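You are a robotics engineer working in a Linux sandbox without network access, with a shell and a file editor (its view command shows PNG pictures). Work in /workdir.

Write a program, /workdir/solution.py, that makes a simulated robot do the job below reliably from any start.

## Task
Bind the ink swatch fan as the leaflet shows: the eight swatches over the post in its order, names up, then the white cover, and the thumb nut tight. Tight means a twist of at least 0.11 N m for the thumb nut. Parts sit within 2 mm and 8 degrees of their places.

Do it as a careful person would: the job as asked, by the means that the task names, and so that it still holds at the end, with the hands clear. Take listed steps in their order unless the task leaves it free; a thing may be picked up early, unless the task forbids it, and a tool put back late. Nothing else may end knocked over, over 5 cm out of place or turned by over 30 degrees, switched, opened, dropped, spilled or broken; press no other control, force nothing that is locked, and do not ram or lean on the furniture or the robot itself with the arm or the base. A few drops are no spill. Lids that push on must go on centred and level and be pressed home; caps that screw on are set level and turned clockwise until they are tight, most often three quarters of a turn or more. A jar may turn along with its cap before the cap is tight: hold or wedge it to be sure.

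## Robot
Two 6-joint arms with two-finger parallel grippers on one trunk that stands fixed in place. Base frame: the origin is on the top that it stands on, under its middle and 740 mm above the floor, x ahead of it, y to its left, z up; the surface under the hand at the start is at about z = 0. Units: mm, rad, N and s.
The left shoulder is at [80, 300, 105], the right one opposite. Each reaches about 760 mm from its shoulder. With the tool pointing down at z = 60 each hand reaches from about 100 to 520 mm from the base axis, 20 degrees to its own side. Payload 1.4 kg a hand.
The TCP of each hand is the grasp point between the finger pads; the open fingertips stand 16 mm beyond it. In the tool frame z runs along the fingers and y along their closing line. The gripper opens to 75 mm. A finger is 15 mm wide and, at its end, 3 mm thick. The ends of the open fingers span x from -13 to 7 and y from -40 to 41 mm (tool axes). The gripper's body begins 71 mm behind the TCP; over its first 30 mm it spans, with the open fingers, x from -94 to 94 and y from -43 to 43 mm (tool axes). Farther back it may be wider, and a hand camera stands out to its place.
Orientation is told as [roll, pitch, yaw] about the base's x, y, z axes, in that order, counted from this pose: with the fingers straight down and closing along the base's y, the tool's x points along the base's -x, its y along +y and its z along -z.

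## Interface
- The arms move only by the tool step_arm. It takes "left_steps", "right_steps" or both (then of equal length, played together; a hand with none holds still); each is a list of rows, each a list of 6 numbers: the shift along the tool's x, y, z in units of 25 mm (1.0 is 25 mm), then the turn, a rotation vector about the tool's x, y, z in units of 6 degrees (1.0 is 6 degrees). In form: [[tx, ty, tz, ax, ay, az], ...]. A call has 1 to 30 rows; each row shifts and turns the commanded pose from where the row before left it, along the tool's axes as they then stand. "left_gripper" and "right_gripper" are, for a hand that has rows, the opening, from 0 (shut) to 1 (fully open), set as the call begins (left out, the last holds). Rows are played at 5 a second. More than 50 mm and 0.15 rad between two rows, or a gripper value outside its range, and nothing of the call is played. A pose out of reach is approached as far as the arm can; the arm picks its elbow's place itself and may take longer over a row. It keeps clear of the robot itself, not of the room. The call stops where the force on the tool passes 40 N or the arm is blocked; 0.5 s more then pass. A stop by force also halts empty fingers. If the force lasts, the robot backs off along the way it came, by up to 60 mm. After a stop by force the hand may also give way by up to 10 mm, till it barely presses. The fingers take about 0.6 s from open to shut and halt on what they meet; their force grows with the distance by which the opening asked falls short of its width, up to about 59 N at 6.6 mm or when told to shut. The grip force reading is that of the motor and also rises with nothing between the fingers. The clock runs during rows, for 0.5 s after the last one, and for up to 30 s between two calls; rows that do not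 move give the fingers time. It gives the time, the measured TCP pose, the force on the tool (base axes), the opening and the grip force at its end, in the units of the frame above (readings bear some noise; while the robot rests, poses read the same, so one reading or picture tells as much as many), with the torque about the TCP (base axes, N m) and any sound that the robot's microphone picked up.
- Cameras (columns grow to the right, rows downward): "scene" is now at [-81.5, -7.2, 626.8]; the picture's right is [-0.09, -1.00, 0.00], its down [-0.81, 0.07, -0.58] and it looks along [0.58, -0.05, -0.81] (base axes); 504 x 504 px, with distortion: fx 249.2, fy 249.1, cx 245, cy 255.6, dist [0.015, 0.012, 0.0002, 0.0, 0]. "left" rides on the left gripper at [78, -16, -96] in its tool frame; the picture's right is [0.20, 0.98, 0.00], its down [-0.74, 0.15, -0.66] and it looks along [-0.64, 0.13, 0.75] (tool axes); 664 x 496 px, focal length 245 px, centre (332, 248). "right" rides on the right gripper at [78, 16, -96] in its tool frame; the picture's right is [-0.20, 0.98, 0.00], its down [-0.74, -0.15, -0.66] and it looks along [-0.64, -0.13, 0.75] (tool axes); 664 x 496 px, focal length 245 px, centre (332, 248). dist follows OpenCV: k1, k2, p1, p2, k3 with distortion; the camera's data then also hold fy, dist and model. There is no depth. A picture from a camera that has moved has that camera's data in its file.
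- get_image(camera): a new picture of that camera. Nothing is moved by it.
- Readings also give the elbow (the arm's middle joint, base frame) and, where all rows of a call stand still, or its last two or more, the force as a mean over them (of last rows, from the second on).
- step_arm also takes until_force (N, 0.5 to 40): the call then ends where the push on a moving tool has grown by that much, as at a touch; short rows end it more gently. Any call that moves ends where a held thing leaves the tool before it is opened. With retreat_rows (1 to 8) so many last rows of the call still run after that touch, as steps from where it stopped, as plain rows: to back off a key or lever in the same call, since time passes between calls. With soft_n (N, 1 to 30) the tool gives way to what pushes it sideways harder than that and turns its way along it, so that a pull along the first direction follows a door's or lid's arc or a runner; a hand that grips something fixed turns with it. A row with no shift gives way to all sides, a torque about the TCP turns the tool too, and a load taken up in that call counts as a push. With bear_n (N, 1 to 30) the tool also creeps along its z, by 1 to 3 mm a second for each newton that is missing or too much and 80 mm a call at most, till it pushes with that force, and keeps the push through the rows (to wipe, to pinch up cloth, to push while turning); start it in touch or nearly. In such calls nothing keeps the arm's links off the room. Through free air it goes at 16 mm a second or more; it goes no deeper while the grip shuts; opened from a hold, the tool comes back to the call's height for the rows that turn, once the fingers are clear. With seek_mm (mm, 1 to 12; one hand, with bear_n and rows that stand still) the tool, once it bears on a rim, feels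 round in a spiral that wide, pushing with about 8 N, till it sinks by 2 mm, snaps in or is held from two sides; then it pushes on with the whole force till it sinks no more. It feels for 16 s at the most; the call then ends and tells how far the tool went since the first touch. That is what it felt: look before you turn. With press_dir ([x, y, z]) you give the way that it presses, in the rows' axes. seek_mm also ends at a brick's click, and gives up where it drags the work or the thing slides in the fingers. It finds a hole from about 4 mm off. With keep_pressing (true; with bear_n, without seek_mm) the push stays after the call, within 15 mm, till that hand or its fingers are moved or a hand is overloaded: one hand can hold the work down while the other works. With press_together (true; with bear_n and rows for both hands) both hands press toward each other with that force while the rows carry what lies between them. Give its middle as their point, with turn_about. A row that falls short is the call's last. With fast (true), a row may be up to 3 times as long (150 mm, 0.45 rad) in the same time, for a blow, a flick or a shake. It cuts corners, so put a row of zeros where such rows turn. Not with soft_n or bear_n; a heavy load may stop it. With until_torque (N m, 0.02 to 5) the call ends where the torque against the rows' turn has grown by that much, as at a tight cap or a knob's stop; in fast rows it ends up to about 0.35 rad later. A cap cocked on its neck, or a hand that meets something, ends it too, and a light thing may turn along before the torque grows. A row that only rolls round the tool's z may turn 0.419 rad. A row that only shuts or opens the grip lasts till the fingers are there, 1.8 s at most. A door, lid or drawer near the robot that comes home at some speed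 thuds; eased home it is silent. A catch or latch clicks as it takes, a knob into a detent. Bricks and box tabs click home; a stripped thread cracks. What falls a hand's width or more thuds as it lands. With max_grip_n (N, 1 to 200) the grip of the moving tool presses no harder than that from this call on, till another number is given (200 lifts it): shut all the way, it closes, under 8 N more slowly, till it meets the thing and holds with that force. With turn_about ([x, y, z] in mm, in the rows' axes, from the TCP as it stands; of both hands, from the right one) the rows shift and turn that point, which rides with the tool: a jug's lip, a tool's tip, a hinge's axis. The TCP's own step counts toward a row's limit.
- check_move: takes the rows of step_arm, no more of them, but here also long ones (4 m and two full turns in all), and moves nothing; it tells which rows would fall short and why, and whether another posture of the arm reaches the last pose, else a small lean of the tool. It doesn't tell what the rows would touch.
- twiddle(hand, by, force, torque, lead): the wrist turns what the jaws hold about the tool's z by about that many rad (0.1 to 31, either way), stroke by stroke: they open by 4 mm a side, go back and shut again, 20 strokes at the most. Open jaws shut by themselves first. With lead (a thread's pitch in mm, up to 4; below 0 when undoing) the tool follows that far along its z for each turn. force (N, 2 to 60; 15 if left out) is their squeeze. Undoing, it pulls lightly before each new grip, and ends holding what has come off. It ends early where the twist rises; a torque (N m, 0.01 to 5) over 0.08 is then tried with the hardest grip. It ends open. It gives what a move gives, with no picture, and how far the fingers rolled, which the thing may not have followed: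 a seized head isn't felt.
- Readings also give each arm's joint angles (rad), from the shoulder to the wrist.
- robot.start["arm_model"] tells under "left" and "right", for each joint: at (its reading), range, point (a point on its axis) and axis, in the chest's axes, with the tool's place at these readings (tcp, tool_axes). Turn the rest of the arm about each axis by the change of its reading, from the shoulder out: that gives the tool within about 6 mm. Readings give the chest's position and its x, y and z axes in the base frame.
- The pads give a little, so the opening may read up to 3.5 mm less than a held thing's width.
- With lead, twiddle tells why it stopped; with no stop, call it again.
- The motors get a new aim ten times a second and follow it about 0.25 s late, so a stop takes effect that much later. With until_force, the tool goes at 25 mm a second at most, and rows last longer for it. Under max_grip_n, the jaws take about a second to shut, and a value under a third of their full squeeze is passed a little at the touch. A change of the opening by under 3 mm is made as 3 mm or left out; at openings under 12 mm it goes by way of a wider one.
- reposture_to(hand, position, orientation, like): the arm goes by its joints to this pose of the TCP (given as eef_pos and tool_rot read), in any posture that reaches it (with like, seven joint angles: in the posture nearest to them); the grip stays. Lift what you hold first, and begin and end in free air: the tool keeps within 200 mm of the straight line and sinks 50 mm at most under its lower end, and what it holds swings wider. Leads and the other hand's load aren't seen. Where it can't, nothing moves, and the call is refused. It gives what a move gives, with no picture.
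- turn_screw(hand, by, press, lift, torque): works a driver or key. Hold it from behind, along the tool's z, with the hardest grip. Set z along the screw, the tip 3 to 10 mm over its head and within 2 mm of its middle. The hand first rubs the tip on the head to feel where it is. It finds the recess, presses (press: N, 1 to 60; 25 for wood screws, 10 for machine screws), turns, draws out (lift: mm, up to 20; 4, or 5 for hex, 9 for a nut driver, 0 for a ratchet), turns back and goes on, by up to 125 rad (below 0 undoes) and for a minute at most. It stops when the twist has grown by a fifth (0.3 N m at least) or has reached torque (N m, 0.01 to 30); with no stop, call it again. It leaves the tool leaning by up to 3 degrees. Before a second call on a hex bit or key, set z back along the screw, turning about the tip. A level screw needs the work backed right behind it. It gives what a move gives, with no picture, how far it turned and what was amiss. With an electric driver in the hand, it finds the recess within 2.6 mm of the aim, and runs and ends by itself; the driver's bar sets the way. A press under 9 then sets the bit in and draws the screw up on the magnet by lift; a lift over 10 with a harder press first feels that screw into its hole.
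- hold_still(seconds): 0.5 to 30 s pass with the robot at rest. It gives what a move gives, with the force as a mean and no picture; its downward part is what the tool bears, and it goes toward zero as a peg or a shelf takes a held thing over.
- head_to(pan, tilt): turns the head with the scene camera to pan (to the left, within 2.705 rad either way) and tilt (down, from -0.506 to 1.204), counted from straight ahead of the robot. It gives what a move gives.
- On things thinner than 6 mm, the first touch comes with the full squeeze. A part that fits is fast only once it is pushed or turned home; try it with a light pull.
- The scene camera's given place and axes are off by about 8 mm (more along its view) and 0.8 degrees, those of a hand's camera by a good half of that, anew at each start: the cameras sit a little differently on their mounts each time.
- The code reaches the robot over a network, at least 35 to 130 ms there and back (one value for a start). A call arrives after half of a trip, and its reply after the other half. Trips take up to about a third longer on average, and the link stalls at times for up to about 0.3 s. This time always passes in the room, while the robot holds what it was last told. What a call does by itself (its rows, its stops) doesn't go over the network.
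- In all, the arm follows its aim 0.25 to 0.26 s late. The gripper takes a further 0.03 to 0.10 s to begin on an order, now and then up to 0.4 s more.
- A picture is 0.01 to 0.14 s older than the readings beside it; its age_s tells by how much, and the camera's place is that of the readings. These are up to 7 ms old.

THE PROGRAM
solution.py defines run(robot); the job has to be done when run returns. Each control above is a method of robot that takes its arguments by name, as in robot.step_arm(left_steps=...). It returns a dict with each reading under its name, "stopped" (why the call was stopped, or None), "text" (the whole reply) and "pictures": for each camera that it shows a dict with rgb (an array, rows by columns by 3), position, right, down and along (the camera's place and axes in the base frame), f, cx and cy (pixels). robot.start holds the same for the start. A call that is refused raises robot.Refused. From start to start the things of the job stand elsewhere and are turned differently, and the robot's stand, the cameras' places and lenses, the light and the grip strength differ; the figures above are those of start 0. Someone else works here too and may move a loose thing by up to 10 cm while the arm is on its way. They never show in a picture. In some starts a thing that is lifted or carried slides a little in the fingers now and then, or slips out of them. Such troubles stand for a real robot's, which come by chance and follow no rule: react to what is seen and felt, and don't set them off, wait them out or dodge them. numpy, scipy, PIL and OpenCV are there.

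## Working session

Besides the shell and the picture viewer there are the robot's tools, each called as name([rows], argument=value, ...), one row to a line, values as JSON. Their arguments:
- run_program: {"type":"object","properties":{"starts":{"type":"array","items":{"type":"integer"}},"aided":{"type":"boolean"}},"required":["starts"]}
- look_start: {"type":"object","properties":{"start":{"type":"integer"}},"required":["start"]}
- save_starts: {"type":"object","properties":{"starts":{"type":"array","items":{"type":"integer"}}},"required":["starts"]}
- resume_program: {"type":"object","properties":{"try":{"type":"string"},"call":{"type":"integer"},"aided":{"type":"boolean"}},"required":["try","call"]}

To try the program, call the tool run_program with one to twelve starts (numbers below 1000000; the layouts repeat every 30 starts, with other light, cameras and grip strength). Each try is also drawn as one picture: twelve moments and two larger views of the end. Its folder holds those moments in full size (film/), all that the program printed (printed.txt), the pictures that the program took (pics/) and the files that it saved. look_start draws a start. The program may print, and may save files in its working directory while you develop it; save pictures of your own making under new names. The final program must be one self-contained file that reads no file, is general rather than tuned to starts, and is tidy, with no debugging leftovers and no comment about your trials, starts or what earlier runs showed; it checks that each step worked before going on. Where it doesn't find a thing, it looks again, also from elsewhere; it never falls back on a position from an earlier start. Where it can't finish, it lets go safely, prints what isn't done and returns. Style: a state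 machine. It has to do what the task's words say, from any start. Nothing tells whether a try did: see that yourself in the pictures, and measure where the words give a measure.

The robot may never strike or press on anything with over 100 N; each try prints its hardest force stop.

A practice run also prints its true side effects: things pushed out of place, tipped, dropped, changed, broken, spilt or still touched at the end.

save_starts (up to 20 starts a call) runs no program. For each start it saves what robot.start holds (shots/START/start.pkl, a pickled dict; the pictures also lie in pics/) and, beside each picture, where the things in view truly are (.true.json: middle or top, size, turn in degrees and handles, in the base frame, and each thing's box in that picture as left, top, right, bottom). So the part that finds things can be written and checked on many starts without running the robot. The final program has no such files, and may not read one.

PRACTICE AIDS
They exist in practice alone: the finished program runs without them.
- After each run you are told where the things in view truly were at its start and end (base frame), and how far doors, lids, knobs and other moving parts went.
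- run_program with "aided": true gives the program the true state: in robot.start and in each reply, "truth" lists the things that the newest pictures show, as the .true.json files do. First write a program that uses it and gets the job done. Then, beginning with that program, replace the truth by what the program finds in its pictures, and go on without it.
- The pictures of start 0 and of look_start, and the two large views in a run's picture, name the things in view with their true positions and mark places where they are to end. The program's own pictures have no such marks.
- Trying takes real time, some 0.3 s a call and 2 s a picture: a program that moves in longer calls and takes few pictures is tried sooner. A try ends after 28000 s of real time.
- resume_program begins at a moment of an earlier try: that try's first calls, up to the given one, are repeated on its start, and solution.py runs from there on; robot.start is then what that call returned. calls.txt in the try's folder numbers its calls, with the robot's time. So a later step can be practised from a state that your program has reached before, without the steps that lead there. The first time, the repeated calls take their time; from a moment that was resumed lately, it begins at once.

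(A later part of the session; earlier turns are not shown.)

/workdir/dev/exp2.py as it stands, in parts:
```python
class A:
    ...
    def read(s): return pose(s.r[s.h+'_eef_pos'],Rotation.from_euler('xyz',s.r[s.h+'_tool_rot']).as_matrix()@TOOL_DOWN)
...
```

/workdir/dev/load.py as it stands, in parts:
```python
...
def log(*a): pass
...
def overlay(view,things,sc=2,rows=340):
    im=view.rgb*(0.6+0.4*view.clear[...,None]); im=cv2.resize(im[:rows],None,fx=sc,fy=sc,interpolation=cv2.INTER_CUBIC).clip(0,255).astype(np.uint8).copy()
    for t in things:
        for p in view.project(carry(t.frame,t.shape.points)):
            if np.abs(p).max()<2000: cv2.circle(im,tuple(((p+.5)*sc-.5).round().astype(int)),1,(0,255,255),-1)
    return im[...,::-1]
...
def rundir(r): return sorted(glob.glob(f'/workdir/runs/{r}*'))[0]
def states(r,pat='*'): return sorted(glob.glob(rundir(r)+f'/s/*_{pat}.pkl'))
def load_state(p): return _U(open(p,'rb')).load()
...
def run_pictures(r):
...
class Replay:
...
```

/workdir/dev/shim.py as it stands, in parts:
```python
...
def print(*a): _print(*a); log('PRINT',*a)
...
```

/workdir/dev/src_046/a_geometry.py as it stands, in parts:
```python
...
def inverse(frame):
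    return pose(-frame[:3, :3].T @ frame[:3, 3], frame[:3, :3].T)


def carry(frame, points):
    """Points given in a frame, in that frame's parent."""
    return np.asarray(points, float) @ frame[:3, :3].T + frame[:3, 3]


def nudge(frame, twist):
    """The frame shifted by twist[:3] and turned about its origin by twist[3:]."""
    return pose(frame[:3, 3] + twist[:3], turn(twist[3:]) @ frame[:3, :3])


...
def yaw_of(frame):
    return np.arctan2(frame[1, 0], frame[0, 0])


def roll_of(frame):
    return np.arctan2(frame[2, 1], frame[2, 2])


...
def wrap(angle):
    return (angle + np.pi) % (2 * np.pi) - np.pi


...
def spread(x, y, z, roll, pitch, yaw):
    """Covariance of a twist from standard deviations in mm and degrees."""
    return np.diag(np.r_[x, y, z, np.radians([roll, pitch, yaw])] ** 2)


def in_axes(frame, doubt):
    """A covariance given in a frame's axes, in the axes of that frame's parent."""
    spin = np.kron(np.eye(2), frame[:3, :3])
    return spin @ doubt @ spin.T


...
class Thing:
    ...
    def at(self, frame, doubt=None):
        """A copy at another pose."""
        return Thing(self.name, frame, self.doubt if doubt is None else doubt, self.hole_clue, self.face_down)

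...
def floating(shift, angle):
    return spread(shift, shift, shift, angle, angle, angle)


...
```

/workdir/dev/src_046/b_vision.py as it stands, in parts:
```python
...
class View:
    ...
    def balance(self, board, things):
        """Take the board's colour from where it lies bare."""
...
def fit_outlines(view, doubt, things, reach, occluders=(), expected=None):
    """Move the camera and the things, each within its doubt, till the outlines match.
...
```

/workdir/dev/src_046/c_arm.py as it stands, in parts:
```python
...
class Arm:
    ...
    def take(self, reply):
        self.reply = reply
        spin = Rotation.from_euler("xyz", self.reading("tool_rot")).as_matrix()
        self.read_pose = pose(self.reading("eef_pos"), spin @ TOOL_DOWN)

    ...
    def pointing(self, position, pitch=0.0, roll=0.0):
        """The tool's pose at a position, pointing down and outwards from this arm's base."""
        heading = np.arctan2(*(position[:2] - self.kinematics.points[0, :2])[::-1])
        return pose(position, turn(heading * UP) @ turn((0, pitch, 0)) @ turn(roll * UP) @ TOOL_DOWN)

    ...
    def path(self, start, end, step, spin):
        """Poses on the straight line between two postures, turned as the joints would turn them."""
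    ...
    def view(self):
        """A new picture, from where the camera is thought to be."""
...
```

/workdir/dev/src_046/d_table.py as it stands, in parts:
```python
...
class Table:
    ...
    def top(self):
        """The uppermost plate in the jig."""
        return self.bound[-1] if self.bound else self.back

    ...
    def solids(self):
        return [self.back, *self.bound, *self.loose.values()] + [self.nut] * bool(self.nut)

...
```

View /workdir/view/t.png

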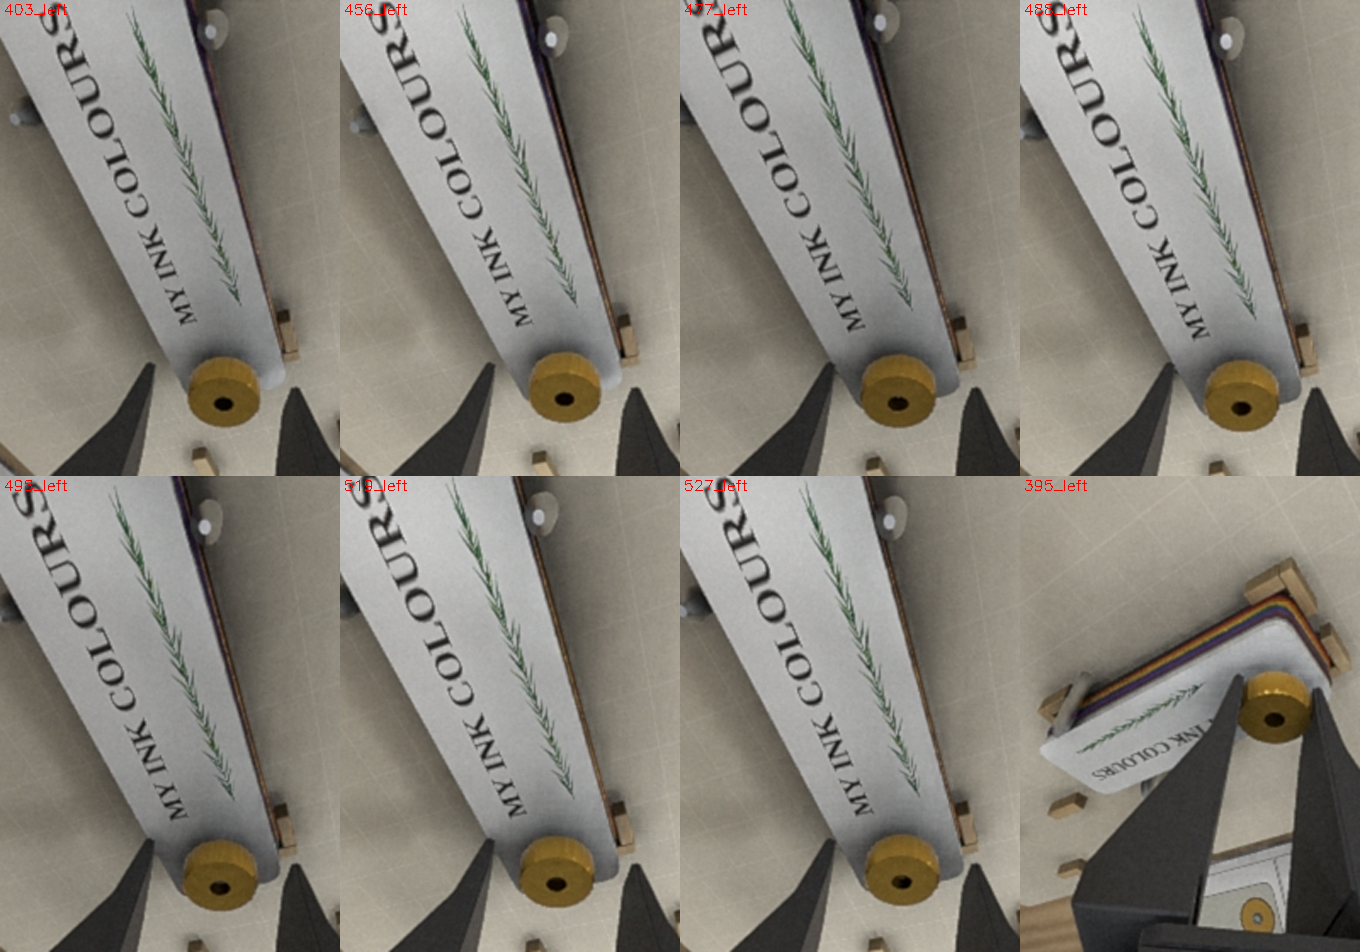

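```bash
cd /workdir && cat src/b_vision.py
```

```text
# ---------------------------------------------------------------- pictures

PALM_ROW = 330      # below this row a hand camera sees its own gripper


def colour_features(rgb, board):
    logs = np.log((rgb + 12.0) / (board + 12.0))
    return np.stack([logs.mean(-1), logs[..., 0] - logs[..., 1], logs[..., 1] - logs[..., 2]], -1)


def mismatch(features, name):
    """How far colour features are from a part's, in light or in shade: a squared distance."""
    brightness, *hue = COLOURS[name]
    hue_spread = 0.2 if name == "back" else 0.05 + 0.2 * np.hypot(*hue)
    light_spread = 0.6 if name == "nut" else 0.35
    return (((features[..., 0] - brightness) / light_spread) ** 2
            + ((features[..., 1:] - hue) ** 2).sum(-1) / hue_spread ** 2)


def likeness(features, name):
    return np.exp(-0.5 * mismatch(features, name)).astype(np.float32)


def lit_colour(colours):
    brightness = colours.sum(1)
    return np.median(colours[brightness >= np.percentile(brightness, 30)], 0)


def camera_frame(picture):
    axes = np.c_[picture["right"], picture["down"], picture["along"]]
    return pose(picture["position"], square_up(axes))


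class View:
    """A picture with its camera, which rides at `mount` on the pose `carrier`."""

    def __init__(self, picture, carrier=None, mount=None):
        self.rgb = picture["rgb"].astype(np.float32)
        self.focal = np.array([picture["f"], picture.get("fy", picture["f"])])
        self.centre = np.array([picture["cx"], picture["cy"]]) - 0.5
        self.distortion = picture.get("dist")
        self.carrier = camera_frame(picture) if carrier is None else carrier
        self.mount = np.eye(4) if mount is None else mount
        self.clear = np.ones(self.rgb.shape[:2], np.float32)
        self.seen = set()       # what has been recognised in it
        self.board_colour = np.percentile(self.rgb[:len(self.rgb) // 2], 70, axis=(0, 1))

    @property
    def camera(self):
        return self.carrier @ self.mount

    @property
    def eye(self):
        return self.camera[:3, 3]

    def pixels(self, local):
        """Pixels of points in the camera's frame; those behind it land far outside."""
        depth = local[..., 2:]
        xy = np.where(depth > 5, local[..., :2] / np.maximum(depth, 5), 9.0)
        if self.distortion is not None:
            k1, k2, p1, p2, k3 = self.distortion
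            x, y = xy[..., :1], xy[..., 1:]
            r2 = x * x + y * y
            xy = xy * (1 + k1 * r2 + k2 * r2 ** 2 + k3 * r2 ** 3) + np.concatenate(
                [2 * p1 * x * y + p2 * (r2 + 2 * x * x), p1 * (r2 + 2 * y * y) + 2 * p2 * x * y], -1)
        return xy * self.focal + self.centre

    def project(self, points):
        return self.pixels(carry(inverse(self.camera), points))

    def project_nudged(self, points, twists):
        """Pixels of the points for each of many twists of the carrier."""
        pivot = self.carrier[:3, 3]
        return self.project((points - pivot - twists[:, None, :3]) @ turn(twists[:, 3:]) + pivot)

    def sample(self, pixels, image=None):
        image = self.rgb if image is None else image
        flat = np.clip(pixels, -1e4, 1e4).astype(np.float32).reshape(-1, pixels.shape[-2], 2)
        values = cv2.remap(image, flat[..., 0], flat[..., 1], cv2.INTER_LINEAR, borderValue=0)
        return values.reshape(pixels.shape[:-1] + image.shape[2:])

    def sees(self, points):
        return self.sample(self.project(points), self.clear) > 0.99

    def features(self, points):
        return colour_features(self.sample(self.project(points)), self.board_colour)

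    def mask_gripper(self, opening):
        hulls = [[(x, s * (opening / 2 + y), z) for z, xs, ys in (
            (16, (-4, 7), (0, 3)), (-62, (-70, 12), (0, 23))) for x in xs for y in ys]
            for s in (1, -1)]
        for hull in hulls:
            pixels = self.pixels(carry(inverse(self.mount), hull))
            cv2.fillConvexPoly(self.clear, cv2.convexHull(pixels.round().astype(np.int32)), 0.0)
        self.clear[PALM_ROW:] = 0
        self.clear = cv2.erode(self.clear, np.ones((7, 7), np.uint8))

    def with_fingers(self):
        """A copy in which only the gripper's body is masked."""
        other = copy.copy(self)
        other.clear = np.ones_like(self.clear)
        other.clear[PALM_ROW:] = 0
        return other

    def balance(self, board, things):
        """Take the board's colour from where it lies bare."""
        points = carry(board.frame, grid(np.arange(-296, 297, 8.0), np.arange(-128, 129, 8.0), 0))
        points = points.reshape(-1, 3)
        bare = self.sees(points)
        for thing in things:
            if thing.shape.size:
                bare &= ~thing.covers(points, 10) & ~thing.hides(self.eye, points, 6)
        if bare.sum() > 20:
            colours = self.sample(self.project(points[bare]))
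            self.board_colour = lit_colour(colours)
            unclipped = colours[colours.max(1) < 250]
            if self.board_colour.max() >= 250 and len(unclipped) > 20:
                hue = lit_colour(unclipped)
                self.board_colour = hue * (self.board_colour / hue).max()


# ---------------------------------------------------------------- fitting outlines

class Match:
    """How well an outline fits a picture, from its points that are in view and that lie on an edge."""

    def __init__(self, shape, in_view=(), hits=()):
        in_view, hits = np.array(in_view, int), np.array(hits, int)
        self.hits, self.count = len(hits), len(in_view)
        self.shows_bore = (~shape.rim[hits]).sum() >= 10
        # The ends count on their own, as only they or the hole fix an outline lengthwise.
        lengthwise = 0.1 + shape.ends[hits].sum() / max(shape.ends[in_view].sum(), 10)
        self.agreement = min(self.hits / max(self.count, 40), max(lengthwise, 0.7 * self.shows_bore))


def hidden(view, points, owner, occluders, margin):
    """Which points of a thing are hidden by other things."""
    result = np.zeros(points.shape[:-1], bool)
    for other in occluders:
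        if other.name != owner.name and other.shape.size:
            result |= other.hides(view.eye, points, margin)
    return result


def find_edges(view, thing, reach, occluders):
    """Look along the normals of a thing's outline for the edges in the picture.

    Returns the outline's indices, the pixels found, the normals in the picture, which of them
    were in view and which showed an edge.
    """
    shape, frame = thing.shape, thing.frame
    points, normals = carry(frame, shape.points), shape.normals @ frame[:3, :3].T
    index = np.flatnonzero(view.sees(points) & view.sees(points + 2 * normals)
                           & ~hidden(view, points, thing, occluders, 1.5)
                           & (shape.rim | thing.hole_known))
    if not len(index):
        return index, np.zeros((0, 2)), np.zeros((0, 2)), np.zeros(0, bool)
    points, normals = points[index], normals[index]
    top = view.project(points)
    along = view.project(points + 0.2 * np.cross(frame[:3, 2], normals)) - top
    along /= np.linalg.norm(along, axis=1, keepdims=True) + 1e-9
    across = along[:, ::-1] * (1, -1)
    across *= np.sign(((view.project(points + 0.2 * normals) - top) * across).sum(1))[:, None]
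    side = ((view.project(points - shape.side * frame[:3, 2]) - top) * across).sum(1)
    side = np.where(shape.rim[index], np.maximum(side, 0), 0)
    steps = np.arange(-reach - 1.5, reach + 1.6, 0.5)

    def profile(offset):
        line = top[:, None] + (steps + offset[:, None])[..., None] * across[:, None]
        return sum(view.sample(line + k * along[:, None]) for k in (-0.8, 0, 0.8)) / 3

    def slope(colours):
        return np.sqrt(np.linalg.norm(colours[:, 4:-1] - colours[:, 1:-4], axis=2))

    upper = profile(np.zeros(len(top)))
    strength = (slope(upper) + slope(profile(side))) / 2
    offsets = (steps[4:-1] + steps[1:-4]) / 2
    inside = likeness(colour_features(upper[:, :-5], view.board_colour), thing.name)
    inside = cv2.dilate(inside, np.array([[1, 1, 1, 0, 0]], np.uint8))
    score = strength * (0.4 + inside) * np.exp(-0.25 * (offsets / reach) ** 2)
    rows, best = np.arange(len(top)), np.clip(score.argmax(1), 1, len(offsets) - 2)
    for _ in range(2):
        climb = np.stack([strength[rows, best + k] for k in (-1, 0, 1)]).argmax(0) - 1
        best = np.clip(best + climb, 1, len(offsets) - 2)
    a, b, c = (strength[rows, best + k] for k in (-1, 0, 1))
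    offset = offsets[best] + 0.5 * np.clip(0.5 * (a - c) / np.minimum(a - 2 * b + c, -1e-6), -1, 1)
    found = (b > 2.6) & (b >= a) & (b >= c)
    return index, top + offset[:, None] * across, across, found


def edge_terms(view, thing, edges):
    """Residuals in pixels, the outline's points, and each residual's slope by its point."""
    index, pixels, across, found = edges
    points = carry(thing.frame, thing.shape.points[index[found]])
    local = carry(inverse(view.camera), points)
    normal = across[found]
    residuals = ((view.pixels(local) - pixels[found]) * normal).sum(1)
    slope = np.c_[normal, -(normal * local[:, :2]).sum(1) / local[:, 2]]
    return residuals, points, slope * (view.focal[0] / local[:, 2:]) @ view.camera[:3, :3].T


def fit_outlines(view, doubt, things, reach, occluders=(), expected=None):
    """Move the camera and the things, each within its doubt, till the outlines match.

    The camera's doubt is about the carrier pose `expected`, or else about its present one.
    Returns its remaining doubt and, by name, each thing's Match.
    """
    size = 6 * (len(things) + 1)
    prior = np.zeros((size, size))
    for k, covariance in enumerate([doubt] + [thing.doubt for thing in things]):
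        prior[6 * k:6 * k + 6, 6 * k:6 * k + 6] = np.linalg.inv(covariance)
    origins = [view.carrier if expected is None else expected] + [thing.frame for thing in things]
    state = np.r_[twist_between(origins[0], view.carrier), np.zeros(size - 6)]
    for span in [r for r in (12, 8, 5, 3) if r <= reach] + [2, 1.5]:
        edges = [find_edges(view, thing, span, occluders) for thing in things]
        for scale in (span / 2, span / 3, span / 4):
            normal, gradient, matches = prior.copy(), prior @ state, {}
            for k, (thing, found) in enumerate(zip(things, edges), 1):
                residuals, points, slope = edge_terms(view, thing, found)
                jacobian = np.c_[-slope, -np.cross(points - view.carrier[:3, 3], slope),
                                 slope, np.cross(points - thing.position, slope)]
                weights = 2.0 / (1 + (residuals / scale) ** 2) ** 1.5
                columns = np.r_[0:6, 6 * k:6 * k + 6]
                normal[np.ix_(columns, columns)] += jacobian.T @ (jacobian * weights[:, None])
                gradient[columns] += jacobian.T @ (weights * residuals)
                matches[thing.name] = Match(thing.shape, found[0], found[0][found[3]][np.abs(residuals) < 0.7])
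            state -= np.linalg.solve(normal, gradient)
            view.carrier = nudge(origins[0], state[:6])
            for k, thing in enumerate(things, 1):
                thing.frame = nudge(origins[k], state[6 * k:6 * k + 6])
    return np.linalg.inv(normal)[:6, :6], matches


def random_search(score, doubt, blurs):
    """The twist with the best score within a doubt, sought in ever sharper pictures."""
    random = np.random.default_rng(0)
    mean, covariance, stiffness = np.zeros(6), 1.5 * doubt, np.linalg.inv(doubt)
    for blur in blurs:
        twists = mean + random.standard_normal((700, 6)) @ np.linalg.cholesky(covariance).T
        scores = score(twists, blur) - 0.3 * ((twists @ stiffness) * twists).sum(1)
        elite = twists[np.argsort(-scores)[:35]]
        mean, covariance = elite.mean(0), 1.5 * np.cov(elite.T) + 0.0002 * doubt
    return mean


def match_colours(view, things, doubt, move_camera, occluders=()):
    """Move the camera, or else the one thing, so that outlines enclose their colours."""
    features = colour_features(view.rgb, view.board_colour)
    probes = []
    for thing in things:
        rim = np.flatnonzero(thing.shape.rim)[::3]
        points, normals = thing.shape.points[rim], thing.shape.normals[rim]
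        points = carry(thing.frame, np.r_[points - 3 * normals, points + 4 * normals])
        weights = np.repeat([1.0, -0.8], len(rim)) * ~hidden(view, points, thing, occluders, 2)
        probes.append((points, weights, likeness(features, thing.name) * view.clear))

    def pixels(points, twists):
        if move_camera:
            return view.project_nudged(points, twists)
        pivot = things[0].position
        return view.project((points - pivot) @ turn(-twists[:, 3:]) + pivot + twists[:, None, :3])

    def score(twists, blur):
        return sum(view.sample(pixels(points, twists), cv2.GaussianBlur(image, (0, 0), blur)) @ weights
                   for points, weights, image in probes)

    twist = random_search(score, doubt, (7, 5, 4, 3, 2, 1.5, 1))
    if move_camera:
        view.carrier = nudge(view.carrier, twist)
    else:
        things[0].frame = nudge(things[0].frame, twist)


def rate_poses(view, part, frames):
    """For many poses of a part, how well its outline encloses its colour and lies on edges."""
    rim = np.flatnonzero(part.shape.rim)[::3]
    features = cv2.GaussianBlur(colour_features(view.rgb, view.board_colour), (0, 0), 1.5)

    def probe(outwards):
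        points = part.shape.points[rim] + outwards * part.shape.normals[rim]
        pixels = view.project(points @ frames[:, :3, :3].transpose(0, 2, 1) + frames[:, None, :3, 3])
        found, clear = view.sample(pixels, features), view.sample(pixels, view.clear)
        return found, clear, clear * likeness(found, part.name)

    (inner, _, inside), (outer, clear, outside) = probe(-5), probe(5)
    contrast = clear * np.minimum(np.linalg.norm(inner - outer, axis=2) / 0.2, 1)
    return (inside * (1 + contrast) - 0.8 * outside).mean(1)


def measure_mount(picture, mount):
    """A hand camera's twist about the fingertips from its nominal mount, with the hand wide open."""
    view = View(picture, pose(TIP), pose(-TIP) @ mount)
    points, normals = [], []
    for side in (1, -1):
        rim = FINGER_RIM * (1, side, 1)
        for start, end in zip(rim, rim[1:]):
            count = int(np.linalg.norm(end - start) / 0.7)
            points.append(start + (np.arange(count)[:, None] + 0.5) / count * (end - start))
            normal = side * (view.project(end) - view.project(start))[::-1] * (-1, 1)
            normals.append(np.tile(normal / np.linalg.norm(normal), (count, 1)))
    points, normals = np.vstack(points), np.vstack(normals)
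    brightness = view.rgb.max(2)
    finger_level = np.percentile(brightness[255:300, 190:470], 25)

    def score(twists, blur):
        pixels, step = view.project_nudged(points, twists), max(blur, 1.0)
        soft = cv2.GaussianBlur(view.rgb, (0, 0), blur)
        inner, outer = (view.sample(pixels + s * step * normals, soft) for s in (-1, 1))
        level = view.sample(pixels - (step + 1) * normals, brightness) / finger_level
        contrast = np.sqrt(np.linalg.norm(outer - inner, axis=2)) * (outer.max(2) > inner.max(2))
        return (contrast / (1 + (level / 2.5) ** 4)).sum(1) / 3

    return random_search(score, floating(5, 0.4), (4, 3, 2.5, 2, 1.5, 1, 0.7, 0.5, 0.5))


def visible(view, points, thing, occluders):
    return view.sees(points) & ~hidden(view, points, thing, occluders, 1)


def colour_share(view, thing, occluders=()):
    """The share of a thing's top face whose colour fits the thing better than it fits others."""
    rim = thing.shape.rim
    points = carry(thing.frame, thing.shape.points[rim] - 4 * thing.shape.normals[rim])
    features = view.features(points)[visible(view, points, thing, occluders)]
    if len(features) < 12:
        return 0.0
    alike = PALE + ("board",) if thing.name in PALE else (thing.name,)
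    rivals = [mismatch(features, name) for name in ORDER + ("board",) if name not in alike]
    return (np.min([mismatch(features, name) for name in alike], 0) < np.min(rivals, 0)).mean()


def brass_patch(view, middle):
    """The middle of a nut-sized yellow patch near a point, as far from the eye as that; or None."""
    sight = (middle - view.eye) / np.linalg.norm(middle - view.eye)
    across = np.cross(sight, UP) / np.linalg.norm(sight[:2])
    square = grid(*[np.arange(-18.0, 19)] * 2, 0)[..., :2]
    disc = square[np.linalg.norm(square, axis=2) < 18] @ np.array([across, np.cross(sight, across)])
    for _ in range(5):
        points = middle + disc
        yellowness = view.features(points)[:, 2] * view.sees(points)
        ground, peak = np.percentile(yellowness, (50, 90))
        patch = points[yellowness >= (ground + peak) / 2]
        middle = patch.mean(0)
    log('brass', round(peak - ground, 2), len(patch), middle)
    return middle if peak - ground > 0.25 and 180 < len(patch) < 480 else None


def face_of(view, plate, occluders=()):
    """What a plate shows: a "name" along its middle, a "title" beside that, or it is "blank".

    None if the picture doesn't tell.
    """
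    across = np.arange(-16, 17.0)
    points = carry(plate.frame, grid(np.arange(-24, 25.0), across, 0))
    seen = visible(view, points.reshape(-1, 3), plate, occluders).reshape(points.shape[:2])
    brightness = np.log(view.sample(view.project(points)).sum(2) + 36)
    ink = np.abs(brightness - median_filter(brightness, (1, 29), mode="nearest"))

    def lettering(line):
        in_view = seen[:, np.abs(across - line) <= 10].all(1)
        strokes = ink[in_view][:, np.abs(across - line) <= 3].max(1)
        return np.percentile(strokes, 60) if in_view.mean() > 0.4 else np.nan

    middle, beside = lettering(0), np.fmax(lettering(9), lettering(-9))
    if middle > 0.18:
        return "name"
    if beside > 0.17 and plate.name in PALE:
        return "title"
    return "blank" if middle < 0.11 and beside < 0.11 else None


def hole_evidence(view, plate, occluders):
    """Above 0 if the plate's +x end shows a clean hole or its other end shows none."""
    rings = np.pad([round_edge(0, radius, 1, 24)[0] for radius in (1.7, 5.5, 8)], ((0, 0), (0, 0), (0, 1)))
    shifts = np.arange(-12, 13, 1.5)
    faintness = 4.0 if plate.name == "grey" else 1.0    # the board hardly shows through that one's hole

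    def evidence(x):
        points = carry(plate.frame, rings.reshape(-1, 3) + np.outer(x + shifts, (1, 0, 0))[:, None])
        seen = visible(view, points, plate, occluders).all(1)
        features = view.features(points)
        contrast = np.linalg.norm(features - np.median(features[:, 24:], 1, keepdims=True), axis=2)
        clean = np.percentile(contrast[:, :24], 25, 1) - 1.5 * np.percentile(contrast[:, 24:], 90, 1)
        best = faintness * clean[seen].max(initial=0)
        return best if best > 0.15 else -0.2 * seen.all() / faintness

    return evidence(HOLE_AT) - evidence(-HOLE_AT)


# ---------------------------------------------------------------- searching a plane

CELL = 2.0


def search_plane(view, name, points, taken=()):
    """The best place for a part on a level grid of points: (score from 0 to 1, pose).

    The places of the things taken count only where the part's colour lies on top of them.
    """
    features = view.features(points)
    image = likeness(features, name) * view.sees(points)
    for thing in taken:
        image *= ~thing.covers(points, 2) | (mismatch(features, thing.name) > mismatch(features, name) + 6)
    span = np.arange(-72, 73, CELL)
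    u, v = np.meshgrid(span, span, indexing="ij")
    best = (-1.0, None)
    for yaw in [0.0] if name == "nut" else np.radians(np.arange(0, 180, 5)):
        if name == "nut":
            outside = np.hypot(u, v) - NUT_RADIUS
        else:
            along, across = u * np.cos(yaw) + v * np.sin(yaw), v * np.cos(yaw) - u * np.sin(yaw)
            outside = np.maximum(np.abs(along) - PLATE_LENGTH / 2, np.abs(across) - PLATE_WIDTH / 2)
        inner, ring = (outside < -1) & (outside > -10), (outside > 3) & (outside < 10)
        kernel = (inner / inner.sum() - ring / ring.sum()).astype(np.float32)
        scores = cv2.filter2D(image, -1, kernel, borderType=cv2.BORDER_REPLICATE)
        i, j = np.unravel_index(scores.argmax(), scores.shape)
        if scores[i, j] > best[0]:
            best = float(scores[i, j]), flat_pose(*points[i, j], yaw)
    return best
```

```bash
cd /workdir && sed -n 95,330p src/a_geometry.py; grep -n "def lookout" -A32 src/e_plan.py; grep -n "def around_post" -A28 src/e_plan.py; grep -n "def seat" -A10 src/e_plan.py; cat runs/046_start198/pics/527_left.json
```

```text
def turned_about(point, rotvec):
    return pose(point, turn(rotvec)) @ pose(-point)


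def twist_between(start, end):
    spin = Rotation.from_matrix(end[:3, :3] @ start[:3, :3].T).as_rotvec()
    return np.r_[end[:3, 3] - start[:3, 3], spin]


def yaw_of(frame):
    return np.arctan2(frame[1, 0], frame[0, 0])


def roll_of(frame):
    return np.arctan2(frame[2, 1], frame[2, 2])


def tilt_of(frame):
    return np.arccos(np.clip(frame[2, 2], -1, 1))


def wrap(angle):
    return (angle + np.pi) % (2 * np.pi) - np.pi


def square_up(matrix):
    u, _, vt = np.linalg.svd(matrix)
    return u @ vt


def spread(x, y, z, roll, pitch, yaw):
    """Covariance of a twist from standard deviations in mm and degrees."""
    return np.diag(np.r_[x, y, z, np.radians([roll, pitch, yaw])] ** 2)


def in_axes(frame, doubt):
    """A covariance given in a frame's axes, in the axes of that frame's parent."""
    spin = np.kron(np.eye(2), frame[:3, :3])
    return spin @ doubt @ spin.T


def grid(xs, ys, z):
    x, y = np.meshgrid(xs, ys, indexing="ij")
    return np.stack([x, y, np.full(x.shape, float(z))], -1)


# ---------------------------------------------------------------- shapes

def line_edge(start, end, normal, step):
    count = int(np.hypot(*np.subtract(end, start)) / step) + 1
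    return np.linspace(start, end, count), np.tile(normal, (count, 1))


def box_edges(length, width, corner, step):
    a, b = length / 2, width / 2
    return [edge for s in (1, -1) for edge in (
        line_edge((corner - a, s * b), (a - corner, s * b), (0, s), step),
        line_edge((s * a, corner - b), (s * a, b - corner), (s, 0), step * 0.7))]


def round_edge(centre_x, radius, outward, count):
    angles = np.arange(count) * 2 * np.pi / count
    normals = np.c_[np.cos(angles), np.sin(angles)]
    return normals * radius + (centre_x, 0), normals * outward


class Shape:
    """The edges of a thing as seen from above: its rim, with the side that drops below it, and inner ones."""

    def __init__(self, edges, side, size=None, inner=(), rim_depth=0.0):
        rim_count = sum(len(points) for points, _ in edges)
        self.points, self.normals = (
            np.pad(np.vstack([edge[i] for edge in (*edges, *inner)]).astype(float), ((0, 0), (0, 1)))
            for i in (0, 1))
        self.points[:rim_count, 2] = -rim_depth
        self.rim = np.arange(len(self.points)) < rim_count
        self.ends = self.rim & (np.abs(self.normals[:, 0]) > 0.7)
        self.side, self.size = side, size
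        self.middle = -(rim_depth + side / 2) * UP


def thickness(name):
    return 3.0 if name in ("cover", "back") else 2.0


def grip_width(name):
    return 2 * NUT_RADIUS if name == "nut" else PLATE_WIDTH


def plate_shape(name):
    hole = [] if name == "back" else [round_edge(HOLE_AT, HOLE_RADIUS, -1, 14)]
    return Shape(box_edges(PLATE_LENGTH, PLATE_WIDTH, CORNER_RADIUS + 0.5, 3.0), thickness(name),
                 (PLATE_LENGTH, PLATE_WIDTH, thickness(name)), hole)


def nut_shape(collar_up):
    inner = [round_edge(0, NUT_BORE, -1, 14)] + [round_edge(0, NUT_COLLAR, 1, 32)] * collar_up
    return Shape([round_edge(0, NUT_RADIUS, 1, 48)], NUT_HEAD, (2 * NUT_RADIUS, 2 * NUT_RADIUS, NUT_HEIGHT),
                 inner, (NUT_HEIGHT - NUT_HEAD) * collar_up)


def block_edges():
    """Outer edges of the jig's four L-shaped corner blocks."""
    return [edge for a in (1, -1) for b in (1, -1) for edge in (
        line_edge((a * 65.3, b * 6.5), (a * 65.3, b * 23), (a, 0), 1.2),
        line_edge((a * 47.5, b * 24.3), (a * 64, b * 24.3), (0, b), 1.2),
        line_edge((a * 61.5, b * 5.0), (a * 64.2, b * 5.0), (0, -b), 1.2))]


SHAPES = {name: plate_shape(name) for name in ORDER + ("back",)}
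SHAPES["blocks"] = Shape(block_edges(), 0.0)
SHAPES["bars"] = Shape([(points + middle, normals) for middle in BARS
                        for points, normals in box_edges(*BAR_SIZE, 1.5, 3.4)], 0.0)
SHAPES["board"] = Shape(box_edges(BOARD_LENGTH, BOARD_WIDTH, 3.0, 7.0), BOARD_TOP)
SHAPES["nut"], SHAPES["overturned nut"] = nut_shape(False), nut_shape(True)


class Thing:
    """A shape at a pose, with the covariance of that pose."""

    def __init__(self, name, frame, doubt, hole_clue=0.0, face_down=False):
        self.name, self.frame, self.doubt = name, frame, doubt
        self.hole_clue = hole_clue      # how clearly the hole has been seen at the +x end
        self.face_down = face_down

    @property
    def shape(self):
        return SHAPES["overturned nut" if self.name == "nut" and self.face_down else self.name]

    @property
    def position(self):
        return self.frame[:3, 3]

    @property
    def middle(self):
        return carry(self.frame, self.shape.middle)

    @property
    def hole_known(self):
        return self.name == "nut" or self.hole_clue > 0.3

    @property
    def known(self):
        """Whether a hand camera has seen it where it lies, and which end has the hole."""
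        return self.hole_known and self.doubt is not ROUGHLY

    @property
    def leans(self):
        return self.doubt is LEANING

    def at(self, frame, doubt=None):
        """A copy at another pose."""
        return Thing(self.name, frame, self.doubt if doubt is None else doubt, self.hole_clue, self.face_down)

    def resembles(self, other):
        """Whether it lies about as the other does."""
        return (self.leans == other.leans and self.face_down == other.face_down
                and np.abs(self.corners() - other.corners()).max() < 10)

    def corners(self):
        length, width, height = self.shape.size
        return carry(self.frame, [(x * length / 2, y * width / 2, z)
                                  for x in (-1, 1) for y in (-1, 1) for z in (0, -height)])

    def covers(self, points, margin):
        """Which points lie over or under the thing, or within the margin of it."""
        local = carry(inverse(self.frame), points)
        half = np.array(self.shape.size[:2]) / 2 + margin
        return (np.abs(local[..., :2]) < half).all(-1)

    def hides(self, eye, points, margin):
        """Which points the thing hides from the eye."""
        length, width, height = self.shape.size
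        low = np.array([-length / 2 - margin, -width / 2 - margin, -height])
        high = np.array([length / 2 + margin, width / 2 + margin, 0.0])
        local = inverse(self.frame)
        origin = carry(local, eye)
        rays = carry(local, points) - origin + 1e-9
        a, b = (low - origin) / rays, (high - origin) / rays
        enter, leave = np.minimum(a, b).max(-1), np.maximum(a, b).min(-1)
        return (enter < leave) & (enter < 1 - 1e-3) & (leave > 0)


def lying(shift, yaw):
    """Doubt about a thing that lies flat at a known height."""
    return spread(shift, shift, 0.05, 0.03, 0.03, yaw)


def floating(shift, angle):
    return spread(shift, shift, shift, angle, angle, angle)


FIXED = lying(0.02, 0.01)
CLOSELY = spread(0.8, 0.8, 0.2, 0.1, 0.1, 0.6)      # a part seen to lie level
ASKEW = floating(2, 2)                              # one seen to lie otherwise
ABOUT = spread(2, 2, 1, 0.5, 0.5, 1.5)              # one that the scene camera has seen on its bars
ROUGHLY = spread(6, 6, 6, 2, 2, 4)                  # a part that no hand camera has seen where it lies
LEANING = floating(2, 20)       # an upright stand-in for a leaning nut, with its x along the lean
HALF_TURN = flat_pose(0, 0, 0, np.pi)
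127:    def lookout(self, point, variant):
128-        """An arm and a pose from which its camera sees a point; each variant gives another view."""
129-        jig, options = self.table.jig, []
130-        limits = np.array([BOARD_LENGTH / 2 + 30, BOARD_WIDTH / 2, 0])
131-        on_board = np.clip(carry(inverse(jig), point), -limits, limits)
132-        for share, arm, back, pitch in itertools.product((1, 0.8, 0.6), self.arms, (0, 50, 100), PITCHES):
133-            point = np.r_[carry(jig, share * on_board)[:2], (105, 80, 130)[variant]]
134-            tool = shifted(arm.pointing(point, pitch, (0, 0.9, -0.9)[variant]), back * arm.pointing(point)[:3, 0])
135-            margin = arm.solve(tool)[1]
136-            score = min(margin, 0.2) + 0.2 * pitch - 0.001 * back + 1e-5 * arm.outside * point[1]
137-            options.append(((margin > 0.02 and self.clear(tool, "red"), share, score), arm, tool))
138-        return max(options, key=lambda option: option[0])[1:]
139-
140-    def around_post(self, arm, pitch, roll, height):
141-        """The tool's pose with the fingertips at a height on the post's axis, turned about that by a roll."""
142-        tips = np.r_[self.table.post[:2], height]
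143-        return pose(tips, turn(roll * UP) @ arm.pointing(tips, pitch)[:3, :3]) @ pose(-TIP)
144-
145-    def roll_range(self, grasp):
146-        """The least and the greatest roll that a hand can take with the nut on the post."""
147-        def furthest(rolls):
148-            free = [grasp.arm.solve(self.around_post(grasp.arm, grasp.pitch, roll, POST_TOP))[1] > 0.08
149-                    for roll in rolls]
150-            return rolls[max(np.argmin(free + [False]) - 1, 0)]
151-
152-        return [furthest(side * np.arange(0.6, 1.85, 0.1)) for side in (-1, 1)]
153-
154-    def freedom(self, grasp, part):
155-        """The arm's margin to its limits at and over a grasp; below 0 if the hand would collide."""
156-        margin = grasp.arm.solve(grasp.tool(part))[1]
157-        if margin < 0:
158-            return margin
159-        tool, stack = self.reach_down(grasp, part)[0], self.table.top
140:    def around_post(self, arm, pitch, roll, height):
141-        """The tool's pose with the fingertips at a height on the post's axis, turned about that by a roll."""
142-        tips = np.r_[self.table.post[:2], height]
143-        return pose(tips, turn(roll * UP) @ arm.pointing(tips, pitch)[:3, :3]) @ pose(-TIP)
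144-
145-    def roll_range(self, grasp):
146-        """The least and the greatest roll that a hand can take with the nut on the post."""
147-        def furthest(rolls):
148-            free = [grasp.arm.solve(self.around_post(grasp.arm, grasp.pitch, roll, POST_TOP))[1] > 0.08
149-                    for roll in rolls]
150-            return rolls[max(np.argmin(free + [False]) - 1, 0)]
151-
152-        return [furthest(side * np.arange(0.6, 1.85, 0.1)) for side in (-1, 1)]
153-
154-    def freedom(self, grasp, part):
155-        """The arm's margin to its limits at and over a grasp; below 0 if the hand would collide."""
156-        margin = grasp.arm.solve(grasp.tool(part))[1]
157-        if margin < 0:
158-            return margin
159-        tool, stack = self.reach_down(grasp, part)[0], self.table.top
160-        ends, opening = finger_ends(tool, part.name), clear_opening(part.name, grasp.play)
161-        too_shallow = carry(inverse(grasp.seen_as(part)), ends)[:, 2].min() > part.shape.middle[2]
162-        takes_stack = (stack.covers(ends, 3) & (ends[:, 2] < stack.position[2] + 2)).any()
163-        if too_shallow or takes_stack or not self.clear(tool, part.name, opening):
164-            return -1.0
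165-        if not self.clear(tool, part.name, opening + 8):
166-            margin = min(margin, CRAMPED)
167-        return min(margin, grasp.arm.solve(raised(tool))[1])
168-
169:    def seat(self, name):
170-        """A part at its place in the jig."""
171-        base = self.table.jig @ pose((HOLE_AT * (name == "nut"), 0, 0))
172-        top = self.table.top.position[2] + SHAPES[name].size[2]
173-        return Thing(name, flat_pose(*base[:2, 3], top, yaw_of(base)), lying(0.6, 0.6), 1.0)
174-
175-    def threading_grasps(self, name):
176-        """Holds that keep the hole in the camera's view, with their margins at the post."""
177-        seat = self.seat(name)
178-        if name == "nut":
179-            for pitch in NUT_PITCHES:
{"position": [344.2, -81.8, 152.9], "right": [-0.9574, 0.2877, -0.0243], "down": [0.1887, 0.6871, 0.7016], "along": [0.2185, 0.6671, -0.7121], "f": 244.6, "cx": 332.0, "cy": 248.0, "age_s": 0.052}
```

```bash
cd /workdir && for d in runs/03[0-9]_* runs/04[2-5]_*; do if [ -d $d/s ]; then echo -n "$(basename $d):$(ls $d/s | grep -c regrip)/$(ls $d/s | grep -c inspect) "; fi; done; echo; cat dev/build.sh; cat dev/shim.py 2>/dev/null | head -120; ls dev; cat dev/e_tight.py; nproc
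```

```text
030_start101:0/0 030_start105:13/0 030_start108:12/0 030_start114:0/0 030_start118:0/0 030_start119:12/0 030_start91:16/0 030_start92:12/0 030_start93:12/0 030_start95:12/0 030_start96:0/0 030_start98:0/0 031_start1:0/0 031_start15:0/0 031_start18:0/0 031_start22:0/0 031_start6:0/0 031_start9:0/0 032_start96:0/0 033_start98:0/0 034_start114:0/0 035_start101:0/0 036_start96:0/0 037_start101:0/0 038_start122:13/0 038_start123:12/0 038_start124:13/0 038_start126:30/0 038_start127:12/0 038_start130:12/0 038_start133:13/0 038_start138:12/0 038_start140:13/0 038_start144:12/0 038_start145:12/0 038_start149:14/0 042_start159:12/0 043_start126:4/0 045_start159:12/30 
#!/bin/bash
cd /workdir; cat src/*.py dev/shim.py "$@" > solution.py; python3 -m py_compile solution.py && wc -l solution.py


# ---- development only
import pickle, time, os, traceback
np.set_printoptions(suppress=True, linewidth=220, precision=2)
def tw(t): return np.r_[t[:3], np.degrees(t[3:])].round(1)
class Rec:
    def __init__(s, robot): s.r=robot; s.start=robot.start; s.Refused=robot.Refused; s.calls=[]; s.n=0; s.t=0
    def __getattr__(s, name):
        def f(**kw):
            r=getattr(s.r,name)(**kw); s.n+=1; s.t=r.get('time_s',s.t)
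            s.calls.append((name,kw,{**r,'pictures':{c:{k:v for k,v in p.items() if k!='rgb'} for c,p in r.get('pictures',{}).items()}}))
            if r.get('stopped'): log('STOPPED',name,r['stopped'])
            if name not in('step_arm','get_image') or any(k in kw for k in('bear_n','until_force','until_torque')): log('TEXT',name,[l for l in r['text'].split('\n') if not l.startswith(('left_','right_','chest','head','time'))])
            for k in r:
                if 'sound' in k and r[k]: log('SOUND',r[k])
            return r
        return f
REC=None; FIX=[]
_print=print
def print(*a): _print(*a); log('PRINT',*a)
LOG=[]
def log(*a): LOG.append(' '.join(str(x) for x in (f'[{REC.n} {REC.t:.0f}s]',*a))); open('log.txt','a').write(LOG[-1]+'\n')
_observe=Table.observe
def observe(self,arm,*a,**k):
    v=_observe(self,arm,*a,**k); d=v.debug
    FIX.append((arm.side,d['joints'],d['twist'],d['remaining'],d['total'],REC.n))
    log('   see',arm.side[0],tw(d['innovation']),f"n{d['tries']}",d['total'],' '.join(f'{n[:3]}{m.hits}/{m.count}' for n,m in d['matches'].items()),getattr(v,'load_match',''),d['holes'] or '')
    im=v.rgb*(0.6+0.4*v.clear[...,None]); im=cv2.resize(im[:340],None,fx=2,fy=2,interpolation=cv2.INTER_CUBIC).clip(0,255).astype(np.uint8).copy()
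    for t in d['things']+([arm.held.at(v.carrier@arm.held.frame)] if arm.held else []):
        for p in v.project(carry(t.frame,t.shape.points)):
            if np.abs(p).max()<2000: cv2.circle(im,tuple(((p+.5)*2-.5).round().astype(int)),1,(0,255,255),-1)
    os.makedirs('o',exist_ok=True); cv2.imwrite(f'o/{REC.n:03d}.jpg',im[...,::-1],[cv2.IMWRITE_JPEG_QUALITY,88])
    return v
Table.observe=observe
class _P(pickle.Pickler):
    def persistent_id(s,o):
        if o is REC: return 'REC'
        if isinstance(o,(type,np.ndarray)):
            for k,v in globals().items():
                if v is o and (isinstance(o,np.ndarray) or o.__module__==Job.__module__): return k
        for k,v in SHAPES.items():
            if v is o: return 'S:'+k
class _U(pickle.Unpickler):
    def persistent_load(s,k): return SHAPES[k[2:]] if k.startswith('S:') else globals()[k]
def save_job(job,state):
    os.makedirs('s',exist_ok=True)
    for a in job.arms: a.reply={k:v for k,v in a.reply.items() if k!='pictures'}
    with open(f's/{REC.n:03d}_{state}.pkl','wb') as f: _P(f).dump(job)
def load_job(path):
    import glob
    path=glob.glob('/workdir/runs/'+path)[0]; REC.n=int(os.path.basename(path)[:3])
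    return _U(open(path,'rb')).load()
def drive(job,state,stop=None):
    while state:
        if stop and stop(job,state): return state
        save_job(job,state.__name__); log('STATE',state.__name__,job.name if job.table else '')
        state=job.step(state)
    save_job(job,"end")
def _run(robot):
    job=Job(robot); drive(job,job.survey)
def run(robot):
    global REC
    REC=Rec(robot); t0=time.time()
    try: (experiment if 'experiment' in globals() else _run)(REC)
    except Exception as e: log(traceback.format_exc()); _print('CRASH',repr(e))
    _print('real',round(time.time()-t0),'cpu',round(time.process_time()))
    pickle.dump((robot.start,REC.calls,FIX),open('log.pkl','wb'))
build.sh
cams.pkl
cases
col.pkl
dump.py
e_drag.py
e_drop.py
e_flip.py
e_nutflip.py
e_res.py
e_tight.py
ed.py
ed1.py
exp2.py
exp_head.py
f.sh
final.py
fix.pkl
fix2.pkl
hole0.pkl
hole1.pkl
kin.py
load.py
m1.py
m2.py
m3.py
m4.py
m5.py
m6.py
m7.py
mont.py
o1.txt
o2.txt
o3.txt
p.sh
p1.py
p2.py
p3.py
p4.py
p5.py
p6.py
q.sh
reach.py
shim.py
src_017
src_019
src_021
src_022
src_025
src_030
src_038
src_041
src_045
src_046
stats_017_start1,017_start.pkl
stats_017_start8,017_start.pkl
t_bias.py
t_calls.py
t_col.py
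t_drops.py
t_dump.py
t_faces.py
t_geo.py
t_hole.py
t_lag.py
t_multi.py
t_nut.py
t_obs.py
t_plan.py
t_replay.py
t_scene.py
t_show.py
t_slip.py
t_smoke.py
t_survey.py
t_tips.py
t_tips2.py
t_tips3.py
tile.py
truefit.py
trunk_data.pkl
vis.py
x1.py
x2.py
x20.py
x21.py
x22.py
x23.py
x24.py
x25.py
x26.py
x27.py
x28.py
x3.py
x30.py
x31.py
x32.py
x33.py
x34.py
x35.py
x36.py
x37.py
x38.py
x39.py
x4.py
x40.py
x41.py
x42.py
x43.py
x44.py
x45.py
x46.py
x5.py
x6.py
x7.py
x8.py
x9.py
x_head.py
x_self.py
x_trunk.py
z.py
def experiment(robot):
    job=load_job('042_start159/s/414_turn_nut.pkl'); arm=job.arm; post=job.table.post
    offset=twist_between(arm.read_pose,arm.command); arm.take(robot.start); arm.command=nudge(arm.read_pose,offset)
    drive(job,job.turn_nut,lambda j,s:s==j.finish)
    for shift in ((-7,2,0),(6,-4,0)):
        job.regrip(); start=arm.tool; d=job.table.jig[:3,:3]@shift
        arm.move(shifted(start,12*UP),shifted(start,12*UP+1.3*d),shifted(start,1.3*d-5*UP),step=3)
        job.let_go_of_nut(3); job.tight=True; log('DISPLACED',shift)
        drive(job,job.inspect,lambda j,s:s==j.finish)
    job.finish()
    for l in LOG:
        if 'see' not in l: _print(l[:150])
2
```

```bash
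cd /workdir && cat > dev/x50.py <<'EOF'
exec(open('dev/load.py').read())
UNSEATED=spread(2,2,1.5,2,1,1.5)
def views(r):
    calls,files=run_pictures(r); s,_,fix=pickle.load(open(rundir(r)+'/log.pkl','rb'))
    job=load_state(states(r)[-1]); n0=None
    for p in states(r):
        if p.endswith(('start_nut.pkl','turn_nut.pkl','inspect.pkl')): n0=int(os.path.basename(p).split('_')[0]); break
    off=int(open(rundir(r)+'/log.txt').readline()[1:].split()[0])
    for side,joints,twist,rem,total,n in fix:
        if n<n0-1 or n not in files: continue
        arm=job.arms[side=='right']; arm.take(calls[n-1][2]); arm.robot=Replay(r,n)
        arm.mount_twists=arm.mount_twists*3
        v=arm.view(); v.carrier=nudge(arm.read_pose,twist); v.balance(job.table.board,job.table.solids())
        yield n,job,arm,v
def check(table,view,doubt=UNSEATED):
    cover=table.top.at(table.top.frame,in_axes(table.jig,doubt))
    things=[table.board.at(table.board.frame),*[f.at(f.frame) for f in table.fixtures],cover]
    _,m=fit_outlines(view,floating(2,0.5),things,8,table.solids())
    return cover,m,things
if __name__=='__main__':
  for r in sys.argv[1:]:
    print(r)
    for n,job,arm,v in views(r):
        t=job.table; c0=v.carrier; cover,m,things=check(t,v)
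        loc=lambda x: carry(inverse(t.top.frame),carry(cover.frame,(x,0,0)))-(x,0,0)
        roll=wrap(yaw_of(arm.tool)-yaw_of(arm.pointing(t.post)))
        print(f' {n} roll {roll:5.2f} post',loc(45).round(1),'far',loc(-45).round(1),'roll',round(np.degrees(roll_of(inverse(t.top.frame)@cover.frame)),1),' '.join(f'{k[:3]}{x.hits}/{x.count}' for k,x in m.items()),round(m['cover'].agreement,2))
        os.makedirs('view/c',exist_ok=True); cv2.imwrite(f'view/c/{r[:3]}_{r[9:]}_{n}.png',overlay(v,things))
EOF
time python3 dev/x50.py 042_start159 038_start122 043_start126 045_start159
```

```text
042_start159Traceback (most recent call last):
  File "/workdir/dev/x50.py", line 23, in <module>
    for n,job,arm,v in views(r):
                       ~~~~~^^^
  File "/workdir/dev/x50.py", line 11, in views
    arm=job.arms[side=='right']; arm.take(calls[n-1][2]); arm.robot=Replay(r,n)
                                 ~~~~~~~~^^^^^^^^^^^^^^^
  File "<string>", line 877, in take
  File "<string>", line 873, in reading
KeyError: 'left_tool_rot'

real	0m0.390s
user	0m0.479s
sys	0m0.060s
```

```bash
cd /workdir && python3 - <<'EOF'
import re
s=open('dev/x50.py').read()
s=s.replace("arm.take(calls[n-1][2]); arm.robot","arm.take(next(c[2] for c in calls[n-1::-1] if side+'_tool_rot' in c[2])); arm.robot")
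open('dev/x50.py','w').write(s)
EOF
time python3 dev/x50.py 042_start159 038_start122 043_start126 045_start159
```

```text
042_start159
 305 roll -0.00 post [ 0.8 -0.3  0.3] far [ 0.8 -0.2  0.9] roll -0.1 boa60/60 blo51/67 bar139/162 cov55/63 0.87
 313 roll  1.80 post [-0.4 -0.7  1.4] far [-0.4 -0.4  0.7] roll -1.0 boa67/67 blo10/16 bar74/86 cov62/66 0.2
 323 roll  1.79 post [ 0.1 -0.1  1.4] far [ 0.1 -0.7  0.8] roll -1.0 boa66/66 blo15/17 bar75/85 cov66/67 0.3
 333 roll  1.80 post [0.2 0.1 1.3] far [ 0.2 -0.6  0.7] roll -1.0 boa67/67 blo11/16 bar73/87 cov64/67 0.3
 343 roll  1.80 post [ 0.4 -0.2  1.4] far [ 0.4 -0.9  0.8] roll -1.0 boa67/67 blo12/17 bar75/86 cov66/67 0.3
 353 roll  1.80 post [-0.  -0.5  1.4] far [-0.  -1.3  0.7] roll -0.9 boa66/66 blo12/16 bar77/89 cov63/64 0.1
 363 roll  1.80 post [-0.  -0.5  1.5] far [-0.  -0.8  0.7] roll -0.9 boa66/66 blo10/16 bar70/85 cov65/65 0.1
 373 roll  1.80 post [0.7 0.2 1.9] far [ 0.7 -1.1  1.2] roll -1.0 boa65/65 blo13/16 bar76/87 cov65/66 0.2
 383 roll  1.80 post [0.4 0.  1.9] far [ 0.4 -1.2  1.3] roll -0.9 boa66/66 blo14/16 bar74/83 cov67/67 0.3
 393 roll  1.80 post [ 0.4 -0.2  1.8] far [ 0.5 -1.5  1.2] roll -1.3 boa64/64 blo15/16 bar67/81 cov66/66 0.3
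 403 roll  1.80 post [-0.  -0.9  1.8] far [-0.  -0.2  1.2] roll -1.3 boa66/66 blo10/16 bar66/81 cov61/63 0.1
 413 roll  1.80 post [0.3 0.3 1.3] far [0.3 0.1 1.3] roll -1.0 boa64/64 blo9/16 bar68/81 cov63/65 0.2
 422 roll  1.79 post [-0.5  0.1  1.4] far [-0.5 -0.7  1.1] roll -1.1 boa67/67 blo15/17 bar67/79 cov66/66 0.3
038_start122
 306 roll  0.00 post [ 0.4  1.4 -0.4] far [0.4 0.8 0.6] roll -0.3 boa44/44 blo56/69 bar132/160 cov58/66 0.88
 314 roll  1.80 post [-0.  -0.2  1. ] far [0.  0.4 1. ] roll -0.7 boa65/65 blo14/16 bar65/73 cov65/65 0.1
 324 roll  1.80 post [-0.2  0.   1.1] far [-0.2  0.1  0.9] roll -0.8 boa66/66 blo14/16 bar67/76 cov66/66 0.2
 334 roll  1.80 post [-0.  -0.2  1.2] far [-0.   0.1  1. ] roll -0.8 boa65/65 blo14/16 bar69/73 cov65/65 0.1
 344 roll  1.80 post [-0.  -0.2  1.2] far [-0.   0.1  1. ] roll -0.8 boa64/64 blo16/16 bar61/74 cov65/65 0.1
 354 roll  1.80 post [-0.  -0.1  1.2] far [-0.   0.1  1. ] roll -0.8 boa65/65 blo16/16 bar63/74 cov64/65 0.1
 364 roll  1.80 post [-0.  -0.2  1.2] far [-0.  0.  1.] roll -0.8 boa64/64 blo16/16 bar66/71 cov65/65 0.1
 374 roll  1.80 post [-0.  -0.1  1.6] far [-0.   0.3  1.5] roll -1.0 boa64/64 blo16/16 bar66/70 cov63/63 0.1
 384 roll  1.80 post [0.9 0.2 1.6] far [0.9 0.5 1.6] roll -0.7 boa64/64 blo15/16 bar61/69 cov64/64 0.2
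 394 roll  1.80 post [ 0.4 -0.1  1.6] far [0.4 0.1 1.5] roll -0.9 boa64/64 blo16/16 bar60/68 cov65/65 0.2
 404 roll  1.80 post [0.6 0.  1.6] far [ 0.6 -0.1  1.6] roll -0.8 boa64/64 blo13/16 bar60/69 cov64/65 0.2
 414 roll  1.80 post [-0.  -0.2  1.4] far [-0.  -0.1  1.3] roll -0.9 boa63/63 blo16/16 bar60/66 cov62/63 0.1
 421 roll  1.80 post [-0.  -0.2  1.3] far [-0.  -0.1  1.1] roll -0.9 boa63/63 blo14/14 bar60/64 cov61/62 0.1
 427 roll  1.80 post [ 0.  -0.2  1.3] far [ 0.  -0.   1.3] roll -0.9 boa62/62 blo15/15 bar61/65 cov61/62 0.1
043_start126Traceback (most recent call last):
  File "/workdir/dev/x50.py", line 23, in <module>
    for n,job,arm,v in views(r):
                       ~~~~~^^^
  File "/workdir/dev/x50.py", line 10, in views
    if n<n0-1 or n not in files: continue
         ~~^~
TypeError: unsupported operand type(s) for -: 'NoneType' and 'int'

real	0m7.687s
user	0m6.325s
sys	0m1.549s
```

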